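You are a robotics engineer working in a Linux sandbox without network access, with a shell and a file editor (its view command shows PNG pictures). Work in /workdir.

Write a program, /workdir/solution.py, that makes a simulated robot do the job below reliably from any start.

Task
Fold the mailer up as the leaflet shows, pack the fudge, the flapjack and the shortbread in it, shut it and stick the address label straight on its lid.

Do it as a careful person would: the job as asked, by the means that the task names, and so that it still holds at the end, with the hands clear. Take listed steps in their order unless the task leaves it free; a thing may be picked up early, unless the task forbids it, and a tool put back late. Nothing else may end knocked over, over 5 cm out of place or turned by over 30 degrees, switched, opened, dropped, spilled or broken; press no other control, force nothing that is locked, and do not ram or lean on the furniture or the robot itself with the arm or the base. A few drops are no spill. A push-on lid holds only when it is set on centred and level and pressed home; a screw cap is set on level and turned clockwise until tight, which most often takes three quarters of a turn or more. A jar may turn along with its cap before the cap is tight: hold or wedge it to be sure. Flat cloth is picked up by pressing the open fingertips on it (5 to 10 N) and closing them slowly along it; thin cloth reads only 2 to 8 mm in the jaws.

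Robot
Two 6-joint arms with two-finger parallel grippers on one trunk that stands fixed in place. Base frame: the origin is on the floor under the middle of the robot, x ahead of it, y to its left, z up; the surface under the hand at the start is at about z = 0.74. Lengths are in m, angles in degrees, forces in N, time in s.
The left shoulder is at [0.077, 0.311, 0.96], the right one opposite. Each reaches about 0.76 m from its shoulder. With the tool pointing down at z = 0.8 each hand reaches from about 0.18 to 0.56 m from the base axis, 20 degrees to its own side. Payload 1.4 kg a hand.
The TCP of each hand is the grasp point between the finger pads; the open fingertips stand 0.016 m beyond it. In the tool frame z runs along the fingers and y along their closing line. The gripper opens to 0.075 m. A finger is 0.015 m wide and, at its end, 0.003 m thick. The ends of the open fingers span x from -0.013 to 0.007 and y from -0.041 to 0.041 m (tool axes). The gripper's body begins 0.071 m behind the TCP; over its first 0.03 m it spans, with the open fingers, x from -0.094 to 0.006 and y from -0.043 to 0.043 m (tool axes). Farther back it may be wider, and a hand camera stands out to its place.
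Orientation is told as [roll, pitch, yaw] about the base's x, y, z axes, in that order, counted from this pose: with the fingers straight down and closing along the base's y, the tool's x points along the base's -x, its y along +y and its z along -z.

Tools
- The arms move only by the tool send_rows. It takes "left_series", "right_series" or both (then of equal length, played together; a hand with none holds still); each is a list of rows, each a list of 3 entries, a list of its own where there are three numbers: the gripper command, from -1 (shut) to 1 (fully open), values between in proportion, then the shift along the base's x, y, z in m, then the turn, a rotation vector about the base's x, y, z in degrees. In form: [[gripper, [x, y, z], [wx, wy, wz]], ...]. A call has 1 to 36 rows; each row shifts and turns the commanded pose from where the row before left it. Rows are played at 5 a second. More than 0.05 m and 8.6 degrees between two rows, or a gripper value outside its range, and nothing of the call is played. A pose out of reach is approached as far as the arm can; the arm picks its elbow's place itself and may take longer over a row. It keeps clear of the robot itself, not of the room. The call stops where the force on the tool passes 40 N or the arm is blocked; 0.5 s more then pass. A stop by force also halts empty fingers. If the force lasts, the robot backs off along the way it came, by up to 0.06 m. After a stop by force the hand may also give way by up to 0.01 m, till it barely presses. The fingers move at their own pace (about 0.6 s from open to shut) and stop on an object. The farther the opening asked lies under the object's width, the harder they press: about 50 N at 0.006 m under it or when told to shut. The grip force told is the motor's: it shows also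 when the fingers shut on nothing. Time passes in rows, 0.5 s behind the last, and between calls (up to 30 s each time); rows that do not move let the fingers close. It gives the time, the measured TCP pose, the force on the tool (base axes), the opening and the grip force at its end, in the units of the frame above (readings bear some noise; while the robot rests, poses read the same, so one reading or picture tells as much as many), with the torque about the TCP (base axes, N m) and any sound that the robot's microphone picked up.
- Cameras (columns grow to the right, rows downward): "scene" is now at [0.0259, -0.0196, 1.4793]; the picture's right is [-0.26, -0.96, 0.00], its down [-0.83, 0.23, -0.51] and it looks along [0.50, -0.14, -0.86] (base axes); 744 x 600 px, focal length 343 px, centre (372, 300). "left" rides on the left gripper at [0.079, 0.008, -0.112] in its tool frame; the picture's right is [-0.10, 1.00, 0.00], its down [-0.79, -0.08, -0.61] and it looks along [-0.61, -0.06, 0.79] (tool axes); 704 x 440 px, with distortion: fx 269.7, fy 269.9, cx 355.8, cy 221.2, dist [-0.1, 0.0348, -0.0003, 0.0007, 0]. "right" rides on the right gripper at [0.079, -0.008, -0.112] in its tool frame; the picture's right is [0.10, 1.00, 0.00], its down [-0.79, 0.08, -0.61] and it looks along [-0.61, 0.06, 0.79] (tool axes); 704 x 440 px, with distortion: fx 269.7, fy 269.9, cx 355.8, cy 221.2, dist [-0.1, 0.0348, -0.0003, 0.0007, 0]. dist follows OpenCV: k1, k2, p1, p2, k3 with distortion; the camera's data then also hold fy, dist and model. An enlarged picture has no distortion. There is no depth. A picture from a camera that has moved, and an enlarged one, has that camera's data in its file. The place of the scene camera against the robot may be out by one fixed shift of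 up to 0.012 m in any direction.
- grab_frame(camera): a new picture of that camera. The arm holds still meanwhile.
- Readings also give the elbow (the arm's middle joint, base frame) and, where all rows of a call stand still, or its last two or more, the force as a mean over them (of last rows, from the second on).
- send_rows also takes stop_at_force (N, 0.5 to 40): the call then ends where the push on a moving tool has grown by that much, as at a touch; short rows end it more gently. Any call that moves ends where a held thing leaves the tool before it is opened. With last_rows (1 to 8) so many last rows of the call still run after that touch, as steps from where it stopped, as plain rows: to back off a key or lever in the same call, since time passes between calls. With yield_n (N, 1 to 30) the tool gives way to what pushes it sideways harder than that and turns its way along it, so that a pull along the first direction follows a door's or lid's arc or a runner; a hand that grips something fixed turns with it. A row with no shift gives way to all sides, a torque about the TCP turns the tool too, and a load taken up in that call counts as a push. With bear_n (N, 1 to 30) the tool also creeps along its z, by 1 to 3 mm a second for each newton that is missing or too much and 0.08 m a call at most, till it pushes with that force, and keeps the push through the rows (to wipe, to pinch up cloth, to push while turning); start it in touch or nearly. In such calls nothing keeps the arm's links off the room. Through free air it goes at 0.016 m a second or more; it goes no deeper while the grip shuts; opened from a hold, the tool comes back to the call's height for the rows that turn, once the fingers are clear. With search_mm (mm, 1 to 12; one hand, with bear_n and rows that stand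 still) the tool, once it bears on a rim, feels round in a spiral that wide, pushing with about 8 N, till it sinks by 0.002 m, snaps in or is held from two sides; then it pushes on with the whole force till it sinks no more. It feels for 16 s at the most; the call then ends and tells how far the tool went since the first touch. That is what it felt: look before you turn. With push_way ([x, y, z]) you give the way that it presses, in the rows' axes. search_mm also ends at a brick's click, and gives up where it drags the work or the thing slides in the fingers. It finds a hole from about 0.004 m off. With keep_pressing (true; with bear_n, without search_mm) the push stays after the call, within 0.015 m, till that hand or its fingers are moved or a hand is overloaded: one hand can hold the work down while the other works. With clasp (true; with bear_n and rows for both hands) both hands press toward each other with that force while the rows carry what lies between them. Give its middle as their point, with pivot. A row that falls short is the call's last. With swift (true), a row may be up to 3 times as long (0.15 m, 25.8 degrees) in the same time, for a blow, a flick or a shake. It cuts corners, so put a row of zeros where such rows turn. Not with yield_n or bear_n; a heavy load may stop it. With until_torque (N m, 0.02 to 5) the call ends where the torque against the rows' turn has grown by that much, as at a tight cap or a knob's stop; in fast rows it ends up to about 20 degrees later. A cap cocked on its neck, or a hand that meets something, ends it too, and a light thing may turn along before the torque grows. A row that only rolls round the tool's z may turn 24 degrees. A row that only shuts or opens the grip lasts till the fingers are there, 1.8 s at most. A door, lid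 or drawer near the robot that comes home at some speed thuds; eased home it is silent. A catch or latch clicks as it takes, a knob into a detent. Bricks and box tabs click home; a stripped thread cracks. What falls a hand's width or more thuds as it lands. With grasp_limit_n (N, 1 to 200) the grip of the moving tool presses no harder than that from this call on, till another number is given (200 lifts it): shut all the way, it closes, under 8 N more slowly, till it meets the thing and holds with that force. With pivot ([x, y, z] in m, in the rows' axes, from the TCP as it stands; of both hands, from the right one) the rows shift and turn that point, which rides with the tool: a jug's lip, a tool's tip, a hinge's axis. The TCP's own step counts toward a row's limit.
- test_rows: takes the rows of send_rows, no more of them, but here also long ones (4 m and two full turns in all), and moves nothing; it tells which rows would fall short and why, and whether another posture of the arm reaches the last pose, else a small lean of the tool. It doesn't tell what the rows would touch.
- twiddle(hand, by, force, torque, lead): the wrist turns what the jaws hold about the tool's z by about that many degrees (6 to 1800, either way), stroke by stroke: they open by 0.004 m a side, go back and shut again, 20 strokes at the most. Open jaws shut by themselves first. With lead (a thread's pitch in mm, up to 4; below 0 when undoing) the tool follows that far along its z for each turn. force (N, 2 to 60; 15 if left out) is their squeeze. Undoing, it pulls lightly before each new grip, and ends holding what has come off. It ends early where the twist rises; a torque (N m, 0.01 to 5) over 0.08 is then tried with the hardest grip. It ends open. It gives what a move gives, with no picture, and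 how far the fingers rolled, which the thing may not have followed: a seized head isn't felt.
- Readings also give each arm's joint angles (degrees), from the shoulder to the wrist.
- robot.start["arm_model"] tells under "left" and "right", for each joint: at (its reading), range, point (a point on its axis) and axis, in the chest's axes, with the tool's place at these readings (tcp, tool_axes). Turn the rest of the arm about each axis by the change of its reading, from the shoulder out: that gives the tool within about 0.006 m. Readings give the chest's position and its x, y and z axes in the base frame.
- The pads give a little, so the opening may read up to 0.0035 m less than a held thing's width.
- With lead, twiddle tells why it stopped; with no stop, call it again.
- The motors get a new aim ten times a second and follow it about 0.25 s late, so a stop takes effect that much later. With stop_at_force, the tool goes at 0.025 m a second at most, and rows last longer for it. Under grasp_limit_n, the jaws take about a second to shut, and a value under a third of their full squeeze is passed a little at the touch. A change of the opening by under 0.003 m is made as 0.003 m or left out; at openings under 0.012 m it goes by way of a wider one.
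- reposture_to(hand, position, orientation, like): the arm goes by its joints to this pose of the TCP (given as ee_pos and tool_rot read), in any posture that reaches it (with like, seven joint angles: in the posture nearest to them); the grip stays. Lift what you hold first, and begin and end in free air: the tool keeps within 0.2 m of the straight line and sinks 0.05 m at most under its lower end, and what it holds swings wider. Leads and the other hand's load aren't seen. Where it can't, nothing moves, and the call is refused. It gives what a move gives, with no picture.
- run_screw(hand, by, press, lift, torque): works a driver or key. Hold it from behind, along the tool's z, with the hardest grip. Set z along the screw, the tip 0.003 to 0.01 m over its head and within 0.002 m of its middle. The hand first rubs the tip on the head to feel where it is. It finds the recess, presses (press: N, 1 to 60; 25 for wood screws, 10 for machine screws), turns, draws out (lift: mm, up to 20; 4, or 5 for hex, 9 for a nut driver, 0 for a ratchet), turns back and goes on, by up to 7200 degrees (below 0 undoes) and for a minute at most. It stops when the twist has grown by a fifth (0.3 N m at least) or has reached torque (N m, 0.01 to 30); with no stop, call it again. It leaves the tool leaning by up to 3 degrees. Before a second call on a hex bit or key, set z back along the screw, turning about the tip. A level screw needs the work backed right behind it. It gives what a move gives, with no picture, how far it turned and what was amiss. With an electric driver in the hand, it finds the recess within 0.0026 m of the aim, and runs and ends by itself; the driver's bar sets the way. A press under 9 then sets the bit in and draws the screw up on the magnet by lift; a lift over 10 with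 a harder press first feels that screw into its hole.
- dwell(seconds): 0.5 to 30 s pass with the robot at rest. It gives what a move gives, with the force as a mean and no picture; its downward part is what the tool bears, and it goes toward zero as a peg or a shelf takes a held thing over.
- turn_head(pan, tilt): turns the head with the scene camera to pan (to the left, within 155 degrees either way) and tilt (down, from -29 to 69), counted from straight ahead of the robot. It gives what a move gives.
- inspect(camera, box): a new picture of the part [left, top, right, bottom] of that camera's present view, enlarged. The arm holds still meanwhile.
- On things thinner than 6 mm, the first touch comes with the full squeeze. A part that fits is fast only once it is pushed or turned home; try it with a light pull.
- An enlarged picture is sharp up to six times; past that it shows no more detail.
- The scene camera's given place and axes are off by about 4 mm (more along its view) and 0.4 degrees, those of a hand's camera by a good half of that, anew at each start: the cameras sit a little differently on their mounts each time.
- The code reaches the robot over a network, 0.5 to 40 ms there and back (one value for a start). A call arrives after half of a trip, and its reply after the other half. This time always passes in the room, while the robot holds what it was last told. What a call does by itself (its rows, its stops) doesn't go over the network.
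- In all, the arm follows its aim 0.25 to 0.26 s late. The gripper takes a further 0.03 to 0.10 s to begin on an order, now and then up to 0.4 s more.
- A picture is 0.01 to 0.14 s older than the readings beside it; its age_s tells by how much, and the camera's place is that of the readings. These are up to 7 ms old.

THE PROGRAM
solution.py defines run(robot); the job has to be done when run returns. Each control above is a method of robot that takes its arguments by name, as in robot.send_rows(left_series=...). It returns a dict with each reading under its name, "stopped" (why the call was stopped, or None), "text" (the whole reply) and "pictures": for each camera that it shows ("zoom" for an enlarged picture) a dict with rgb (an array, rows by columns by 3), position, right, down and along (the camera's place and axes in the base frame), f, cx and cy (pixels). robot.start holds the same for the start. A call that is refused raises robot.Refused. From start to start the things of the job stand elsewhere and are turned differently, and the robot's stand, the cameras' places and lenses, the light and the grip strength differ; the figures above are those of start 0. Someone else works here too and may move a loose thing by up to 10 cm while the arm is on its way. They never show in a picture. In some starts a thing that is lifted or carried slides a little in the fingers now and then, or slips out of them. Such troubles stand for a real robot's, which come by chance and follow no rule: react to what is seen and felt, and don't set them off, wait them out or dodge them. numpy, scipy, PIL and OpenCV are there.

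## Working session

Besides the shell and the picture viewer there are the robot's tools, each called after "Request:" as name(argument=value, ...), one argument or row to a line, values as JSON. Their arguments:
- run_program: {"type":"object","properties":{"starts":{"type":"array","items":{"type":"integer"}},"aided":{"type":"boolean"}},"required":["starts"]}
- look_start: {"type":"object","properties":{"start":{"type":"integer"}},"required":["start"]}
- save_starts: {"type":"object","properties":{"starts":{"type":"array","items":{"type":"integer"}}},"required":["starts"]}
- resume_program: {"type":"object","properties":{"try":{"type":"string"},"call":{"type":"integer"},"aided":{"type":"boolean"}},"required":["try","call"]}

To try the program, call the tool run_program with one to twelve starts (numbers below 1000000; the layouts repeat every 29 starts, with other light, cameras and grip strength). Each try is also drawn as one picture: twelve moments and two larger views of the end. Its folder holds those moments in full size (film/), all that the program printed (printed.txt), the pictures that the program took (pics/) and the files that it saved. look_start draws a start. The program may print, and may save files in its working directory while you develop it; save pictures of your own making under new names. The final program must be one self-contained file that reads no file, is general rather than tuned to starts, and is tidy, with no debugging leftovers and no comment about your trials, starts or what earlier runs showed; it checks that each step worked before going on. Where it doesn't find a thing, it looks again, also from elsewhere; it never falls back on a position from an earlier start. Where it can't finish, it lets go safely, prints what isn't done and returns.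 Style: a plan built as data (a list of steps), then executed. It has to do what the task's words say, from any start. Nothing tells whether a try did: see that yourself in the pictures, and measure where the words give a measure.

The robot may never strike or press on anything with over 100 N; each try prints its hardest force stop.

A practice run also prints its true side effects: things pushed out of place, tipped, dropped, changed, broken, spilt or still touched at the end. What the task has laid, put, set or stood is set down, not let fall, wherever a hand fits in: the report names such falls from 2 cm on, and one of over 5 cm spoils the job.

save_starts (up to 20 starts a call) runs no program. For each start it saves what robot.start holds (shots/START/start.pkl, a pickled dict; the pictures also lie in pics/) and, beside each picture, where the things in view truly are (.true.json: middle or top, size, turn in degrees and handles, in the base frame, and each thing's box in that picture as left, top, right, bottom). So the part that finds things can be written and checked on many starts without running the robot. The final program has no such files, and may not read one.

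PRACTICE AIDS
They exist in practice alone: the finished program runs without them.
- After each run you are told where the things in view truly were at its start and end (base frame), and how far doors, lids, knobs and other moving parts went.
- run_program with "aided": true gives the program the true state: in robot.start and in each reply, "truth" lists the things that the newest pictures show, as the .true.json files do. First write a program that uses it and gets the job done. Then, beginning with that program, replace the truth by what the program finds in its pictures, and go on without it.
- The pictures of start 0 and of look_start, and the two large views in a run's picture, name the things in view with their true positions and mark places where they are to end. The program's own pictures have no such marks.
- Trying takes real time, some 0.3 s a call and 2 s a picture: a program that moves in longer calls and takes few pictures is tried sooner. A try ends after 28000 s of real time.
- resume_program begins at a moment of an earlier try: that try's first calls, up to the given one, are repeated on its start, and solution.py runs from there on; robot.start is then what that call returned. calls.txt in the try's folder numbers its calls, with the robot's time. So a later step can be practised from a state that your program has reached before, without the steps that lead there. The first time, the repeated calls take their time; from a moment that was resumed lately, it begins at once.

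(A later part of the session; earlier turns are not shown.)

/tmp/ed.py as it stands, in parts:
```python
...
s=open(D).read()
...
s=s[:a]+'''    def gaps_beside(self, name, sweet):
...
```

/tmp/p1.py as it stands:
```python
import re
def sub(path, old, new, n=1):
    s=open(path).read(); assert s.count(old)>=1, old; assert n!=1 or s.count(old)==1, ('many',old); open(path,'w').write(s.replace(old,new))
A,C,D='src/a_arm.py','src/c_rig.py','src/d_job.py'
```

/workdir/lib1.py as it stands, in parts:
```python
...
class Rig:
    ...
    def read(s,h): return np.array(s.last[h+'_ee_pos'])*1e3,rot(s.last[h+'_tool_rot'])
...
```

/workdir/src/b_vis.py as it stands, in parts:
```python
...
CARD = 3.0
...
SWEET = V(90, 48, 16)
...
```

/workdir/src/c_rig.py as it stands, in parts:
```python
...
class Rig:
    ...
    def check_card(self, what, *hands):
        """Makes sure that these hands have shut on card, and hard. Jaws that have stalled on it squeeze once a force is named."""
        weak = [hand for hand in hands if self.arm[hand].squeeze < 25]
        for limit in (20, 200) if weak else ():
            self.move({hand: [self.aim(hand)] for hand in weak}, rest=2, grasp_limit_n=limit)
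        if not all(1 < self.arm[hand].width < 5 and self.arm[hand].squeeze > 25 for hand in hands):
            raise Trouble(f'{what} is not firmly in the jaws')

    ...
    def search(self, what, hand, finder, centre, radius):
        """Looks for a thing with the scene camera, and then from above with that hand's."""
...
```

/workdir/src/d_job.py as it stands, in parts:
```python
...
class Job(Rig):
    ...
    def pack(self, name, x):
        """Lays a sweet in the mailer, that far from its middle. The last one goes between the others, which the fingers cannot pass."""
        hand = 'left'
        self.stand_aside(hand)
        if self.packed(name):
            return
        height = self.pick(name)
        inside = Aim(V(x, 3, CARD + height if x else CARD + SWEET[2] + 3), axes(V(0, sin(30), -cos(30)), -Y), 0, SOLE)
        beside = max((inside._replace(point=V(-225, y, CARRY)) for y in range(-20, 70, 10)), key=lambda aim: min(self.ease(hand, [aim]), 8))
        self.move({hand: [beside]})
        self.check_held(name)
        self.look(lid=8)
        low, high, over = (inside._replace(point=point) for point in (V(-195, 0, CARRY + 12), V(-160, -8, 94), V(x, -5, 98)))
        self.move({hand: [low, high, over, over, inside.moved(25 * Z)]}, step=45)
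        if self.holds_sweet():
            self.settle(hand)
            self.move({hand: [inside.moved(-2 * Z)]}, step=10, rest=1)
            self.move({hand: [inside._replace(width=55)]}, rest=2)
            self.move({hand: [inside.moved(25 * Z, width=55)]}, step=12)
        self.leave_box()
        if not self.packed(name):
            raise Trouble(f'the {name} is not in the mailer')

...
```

View /workdir/pics/m.png

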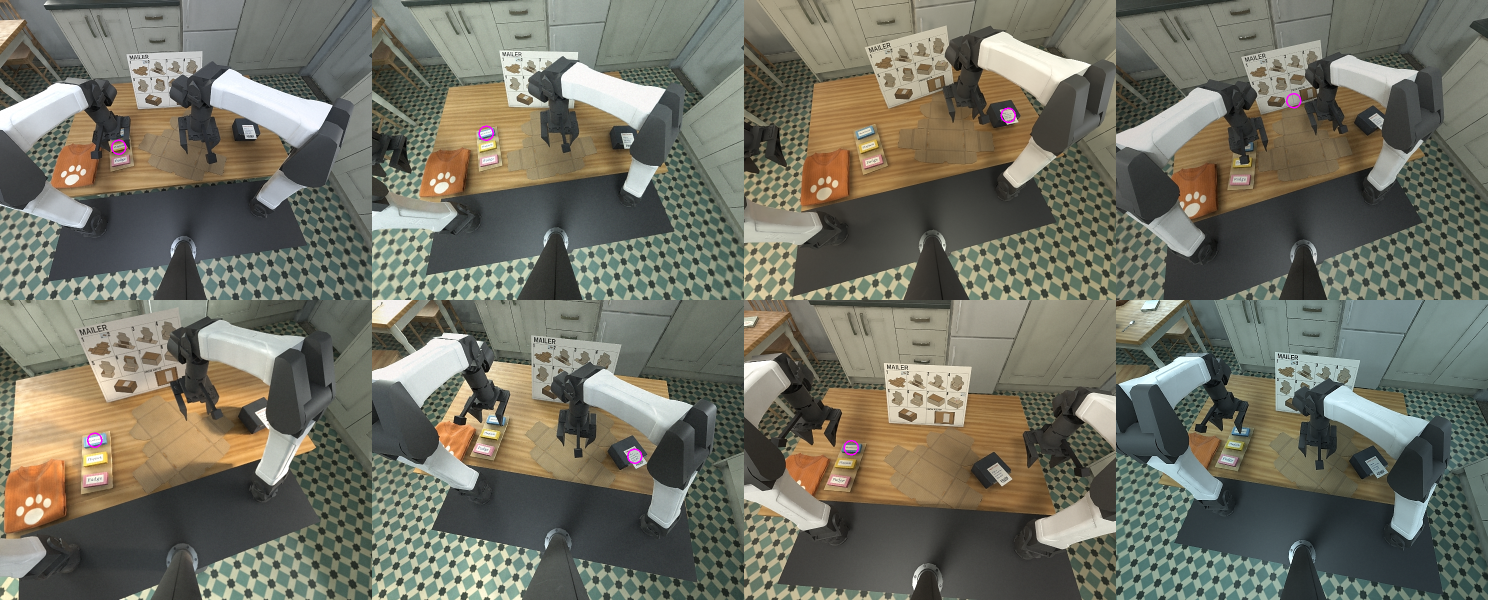

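```bash
cd /workdir; for r in 104_start34 104_start42; do echo $r; ./lz $r '/saved 14/,/saved 15/' 210 | grep -a "pick\|pack:" | sed -E 's/M\([^)]*\)//; s/(lid|flap)=-?[0-9]+//g'; done; echo; ./lz 104_start29 '/saved 04/,/!! step/' 150 | tail -6;  ./lz 104_start29 '/saved 12/,/!! step/' 170 | tail -5; ./lz 104_start39 '/saved 11/,/!! step/' 170 | tail -5
```

```text
104_start34
253 437s pick:1370 l [-2. 1.6 2.6] F[-1 0 2] w72.0/0  fud(55 7 10|1) fla(-52 8 10|-1) 
255 440s pick:1372 l [ 0.6 0.6 13.4] F[-1 -1 6] w72.0/0  fud(55 7 10|1) fla(-52 8 10|-1) 
256 441s pick:1377 l [ 1.3 -3.3 -4.5] F[0 1 0] w72.0/0  fud(55 7 10|1) fla(-52 8 10|-1) 
257 444s pick:1378 l [ 1.1 -1.7 -2.5] F[ 0 0 -1] w47.7/14  fud(55 7 10|1) fla(-52 8 10|-1) 
258 444s pick:1381 l [ 0.9 -3.8 -7.9] F[ 1 0 -4] w47.7/14  fud(55 7 10|1) fla(-52 8 10|-1) 
259 447s pack:1405 l [-0.8 -3. -2.9] F[ 2 5 -1] w47.7/14  fud(55 7 10|1) fla(-52 8 10|-1) 
261 450s pack:1409 l [ 4. -4.5 -2. ] F[ 0 -1 2] w47.7/14  fud(55 7 10|1) fla(-52 8 10|-1) sho(6 -2 49|-1 t1) 
265 454s pack:1412 l [0.7 2.3 7.4] F[1 0 0] w47.7/14  fud(55 7 10|1) fla(-52 8 10|-1) sho(3 6 31|-1) 
266 455s pack:1413 l [1.1 3. 6. ] F[-1 -1 0] w54.6/0  fud(55 7 10|1) fla(-52 8 10|-1) sho(3 6 10|-1) 
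267 456s pack:1414 l [-0.4 2.2 1.7] F[ 0 0 -2] w54.6/0  fud(55 7 10|1) fla(-52 8 10|-1) sho(3 6 10|-1) 
104_start42
251 441s pick:1370 l [-0.8 1.5 5.6] F[0 0 1] w71.7/0  fud(55 3 10|1) fla(-52 4 10|-2) 
253 444s pick:1372 l [-0.6 0.7 12. ] F[ 0 -3 6] w71.7/1  fud(55 3 10|1) fla(-52 4 10|-2) 
254 445s pick:1377 l [-0.8 -0.9 -3.5] F[ 1 -7 0] w71.7/0  fud(55 3 10|1) fla(-52 4 10|-2) 
255 448s pick:1378 l [-0.1 -1.7 -3.1] F[0 2 0] w47.7/15  fud(55 3 10|1) fla(-52 4 10|-2) 
256 449s pick:1381 l [ -0.6 -6. -10.8] F[ 1 -8 -2] w47.7/15  fud(55 3 10|1) fla(-52 4 10|-2) 
257 452s pack:1405 l [-0.8 -4.7 -4.7] F[ 1 5 -2] w47.7/15  fud(55 3 10|1) fla(-52 4 10|-2) 
259 454s pack:1409 l [-0.3 -1.4 -2.9] F[-6 -4 1] w47.7/15  fud(55 3 10|1) fla(-52 4 10|-2) sho(2 2 49|0 t1) 
263 458s pack:1412 l [2.7 1.4 5.8] F[1 0 1] w47.7/15  fud(55 3 10|1) fla(-52 4 10|-2) sho(4 6 31|0 t1) 
264 460s pack:1413 l [3.1 1.3 4. ] F[-8 -6 2] w54.7/0  fud(55 3 10|1) fla(-52 4 10|-2) sho(4 6 10|0) 
265 461s pack:1414 l [0.7 0.5 1.5] F[-6 -5 0] w54.7/0  fud(55 3 10|1) fla(-52 4 10|-2) sho(4 6 10|0) 

 fit (383.1 -65.1|-89.8) front=42 bearR=-20 bearL=-10 q0.66 
102 184s grip_front:1068 r [-1. 1.2 1.9] F[2 0 4] w74.9/0 M(381 -70 0|-91) front=43 bearR=-20 
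103 187s grip_front:1069 r [-6.2 4.1 6.5] F[-1 -3 3] w2.6/22 M(384 -65 0|-91) bearR=-20 back=84
104 188s check_card:729 r [-6.1 4.1 6.5] F[-1 -3 4] w2.6/22 M(384 -65 0|-91) bearR=-20 back=84
105 189s check_card:729 r [-6.1 4.1 6.5] F[-1 -3 4] w2.6/22 M(384 -65 0|-91) bearR=-20 back=84
!! step 5 turn in the left ears [('fold_ears', 1181), ('hold_front', 1090), ('grip_front', 1073), ('check_card', 731)] Trouble('the front wall is not 
241 423s pick:1372 l [-0.2 1.3 12. ] F[-1 -1 7] w72.5/0 M(374 -23 0|-91) fud(35 7 10|-1) 
242 424s pick:1377 l [ 0.5 -2.2 -3. ] F[ 0 0 -1] w72.3/0 M(374 -23 0|-91) fud(35 7 10|-1) 
243 427s pick:1378 l [ 0.2 0.3 -1.8] F[-1 -1 -1] w47.8/9 M(374 -23 0|-91) fud(35 7 10|-1) 
244 427s pick:1381 l [ 1.2 -2.7 -6.7] F[-1 7 -4] w47.8/9 M(374 -23 0|-91) fud(35 7 10|-1) 
!! step 13 pack the flapjack [('pack', 1402), ('pick', 1382), ('check_held', 1391)] Trouble('the flapjack is not firmly in the jaws')
211 388s pick:1372 l [-0.2 1.3 10.9] F[ 0 -2 12] w72.0/0 M(366 39 0|-90) 
212 389s pick:1377 l [ 0.6 -1.3 -2.6] F[-1 1 -1] w72.0/0 M(366 39 0|-90) 
213 392s pick:1378 l [ 1.7 -1.3 -3. ] F[0 0 0] w47.7/12 M(366 39 0|-90) 
214 393s pick:1381 l [ 2.5 -1.4 -3.8] F[ 0 -1 -3] w44.4/0 M(366 39 0|-90) 
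!! step 12 pack the fudge [('pack', 1402), ('pick', 1382), ('check_held', 1391)] Trouble('the fudge is not firmly in the jaws')
```

```bash
cd /workdir; for r in runs/10[14]*; do echo -n "$(basename $r) "; grep -a "pack:" $r/log.txt | grep -a -B1 "w5[45]\.[0-9]/" | grep -a "w4[0-9]" | python3 -c "
import sys,re
for l,k in zip(sys.stdin,('fud','fla','sho')):
    m=re.search(r'l \[([^\]]*)\].*F\[([^\]]*)\]',l); s=re.search(k+r'\(([^)]*)\)',l)
    print(k,'dz',m[1].split()[2],'F',m[2].split()[2],s and s[1],end=' | ')
print()"; done; sed -n '/def check_card/,/def attach/p' src/c_rig.py | head -3; grep -a "check_card" runs/10[0-4]*/log.txt | sed -E 's/.*runs\/([0-9a-z_]*).*check_card:[0-9]* (.).*(w[0-9.]*\/[0-9]*).*/\1 \2 \3/' | tr '\n' ';'
```

```text
101_start10 
101_start11 fud dz 4.4 F 0 36 5 11|-1 t1 | fla dz 1.8 F 4 -33 8 10|0 t0 | sho dz 2.9 F -2 1 9 27|-1 t1 | 
101_start15 fud dz 5.8 F 3 36 3 10|-2 t0 | fla dz 4. F 3 -32 4 10|0 t0 | sho dz 3. F 0 1 4 24|0 t1 | 
101_start16 fud dz 3.6 F 1 38 2 11|0 t1 | fla dz 5.4 F 2 -35 6 13|-1 t1 | sho dz 1.5 F 0 0 4 25|-1 t1 | 
101_start17 fud dz 2.2 F 1 38 3 11|0 t0 | fla dz 0.9 F 3 -32 2 10|1 t0 | sho dz 5.2 F 0 2 -0 31|-2 t1 | 
101_start19 fud dz 5. F 2 35 4 10|-2 t0 | fla dz 6.5 F 0 -35 8 13|0 t0 | sho dz -0.3 F 2 0 5 23|-1 t1 | 
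101_start3 fud dz 2.2 F 1 36 -2 11|0 t1 | fla dz 2.2 F 0 -34 1 11|0 t0 | sho dz 2.1 F 1 1 -1 28|1 t1 | 
101_start8 fud dz 4.3 F 3 36 5 11|0 t3 | fla dz 2.4 F 4 -35 1 10|0 t0 | sho dz 2.1 F 1 0 5 26|-1 t1 | 
104_start29 fud dz 4.5 F -2 35 7 10|-1 t0 | fla dz 4.5 F 1 -34 5 12|0 t0 | sho dz 3.4 F 2 -0 7 25|0 t0 | 
104_start30 fud dz 6.2 F 0 35 6 11|-1 t1 | fla dz 4.7 F 4 -34 8 10|0 t1 | sho dz 5.5 F 1 -0 6 28|-1 t1 | 
104_start31 fud dz 7.9 F 2 36 9 11|0 t1 | fla dz 2.6 F 1 -35 9 10|0 t0 | sho dz 2.1 F 2 0 8 25|0 t0 | 
104_start33 fud dz 4.8 F 4 35 2 11|0 t1 | fla dz 8.6 F 7 -34 2 12|-1 t5 | sho dz 2.1 F 0 1 3 21|0 t7 | 
104_start34 fud dz 3.9 F 1 38 7 11|0 t1 | fla dz 3. F 0 -30 6 11|0 t1 | sho dz 7.4 F 0 3 6 31|-1 t0 | 
104_start35 
104_start36 fud dz 4. F 2 35 4 10|-1 t0 | fla dz 3.6 F 1 -36 6 12|0 t1 | sho dz 1.5 F 0 1 7 27|0 t1 | 
104_start38 fud dz 4.3 F 1 35 3 11|0 t0 | fla dz 2.1 F 2 -37 3 10|-2 t0 | sho dz -1. F 0 0 6 20|0 t1 | 
104_start39 fud dz 2.7 F 0 34 5 11|0 t0 | fla dz 3.9 F 0 -38 8 12|0 t2 | sho dz 0.8 F 1 -2 4 24|-1 t2 | 
104_start41 fud dz 4.5 F 0 35 2 11|-1 t1 | fla dz 3.2 F 3 -34 3 11|-1 t1 | sho dz 2.2 F 2 0 0 27|0 t1 | 
104_start42 fud dz 2.5 F 2 39 2 10|0 t0 | fla dz 5.7 F -1 -34 3 13|0 t0 | sho dz 5.8 F 1 4 6 31|0 t1 | 
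104_start43 fud dz 7.3 F 3 38 7 11|0 t2 | fla dz 6.4 F 1 -34 3 11|-1 t1 | sho dz 1.7 F 0 1 5 24|0 t0 | 
    def check_card(self, what, *hands):
        """Makes sure that these hands have shut on card, and hard. Jaws that have stalled on it squeeze once a force is named."""
        weak = [hand for hand in hands if self.arm[hand].squeeze < 25]
100_start17 r w75.1/0;100_start17 r w3.3/7;100_start17 r w3.3/7;100_start17 r w3.3/8;100_start17 r w2.2/30;100_start17 r w2.2/50;100_start17 r w75.1/0;100_start17 r w2.2/50;100_start17 r w75.1/0;100_start17 r w3.3/6;100_start17 r w2.2/30;100_start17 r w2.2/50;100_start17 r w75.1/0;100_start17 r w2.2/50;100_start17 r w75.1/0;100_start17 r w2.2/50;100_start17 r w75.1/0;100_start17 r w3.3/6;100_start17 r w2.6/20;100_start17 r w2.2/50;100_start17 r w75.1/0;100_start17 r w3.0/7;100_start17 r w2.6/21;100_start17 r w2.2/50;100_start17 r w75.1/0;100_start17 r w3.7/5;100_start17 r w2.2/30;100_start17 r w2.2/50;100_start17 r w75.1/0;100_start17 r w2.2/50;100_start17 r w75.1/0;100_start17 r w2.2/50;100_start17 r w75.1/0;100_start17 r w2.2/50;100_start17 r w2.6/31;100_start17 r w2.2/50;100_start17 r w75.1/0;100_start17 r w3.7/5;100_start17 r w2.6/31;100_start17 r w2.2/50;100_start17 r w75.1/0;100_start17 r w4.1/5;100_start17 r w2.6/30;100_start17 r w2.2/50;100_start17 r w75.1/0;100_start17 r w2.2/50;100_start17 r w75.1/0;100_start17 r w2.2/50;100_start17 r w75.1/0;100_start17 r w3.3/8;100_start17 r w2.6/22;100_start17 r w2.2/50;101_start10 r w2.5/19;101_start10 r w2.1/59;runs/101_start10/log.txt:!! step 6 roll in the left wall [('roll_side', 1244), ('hold_front', 1088), ('grip_front', 1071), ('check_card', 731)] Trouble('the front wall is not firmly in the jaws');101_start15 r w2.4/25;101_start15 r w2.1/57;101_start16 l w2.4/22;101_start16 l w2.2/52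;101_start19 r w2.5/22;101_start19 r w2.1/54;101_start8 r w2.5/21;101_start8 r w2.2/51;102_start10 r w2.5/20;102_start10 r w2.1/59;104_start29 r w2.6/21;104_start29 r w2.1/50;104_start29 r w2.6/22;104_start29 r w2.6/22;runs/104_start29/log.txt:!! step 5 turn in the left ears [('fold_ears', 1181), ('hold_front', 1090), ('grip_front', 1073), ('check_card', 731)] Trouble('the front wall is not firmly in the jaws');104_start30 l w2.4/24;104_start30 l w2.1/56;104_start31 r w2.3/21;104_start31 r w2.3/50;104_start31 r w2.3/20;104_start31 r w2.0/50;104_start33 r w2.6/19;104_start33 r w2.0/58;104_start36 r w2.5/21;104_start36 r w2.1/52;104_start39 r w2.4/20;104_start39 r w2.1/59;
```

```bash
cd /workdir; python3 - <<'EOF'
exec(open('/tmp/p1.py').read())
sub(C,"for limit in (20, 200) if weak","for limit in (20, 40, 200) if weak")
sub(D,"CARD + height if x else CARD + SWEET[2] + 3)","CARD + height if x else CARD + SWEET[2] - 2)")
EOF
./mk; python3 mock.py 6 2>&1 | tail -2
```

```text
6 513s ('left', 40, 0) 9; grip('right', 70, 13, 25); 02 y-24; 04 y-28; 05 y-28; 08 y56; 11 y8
     set_back:1154 l sweets=-1
```

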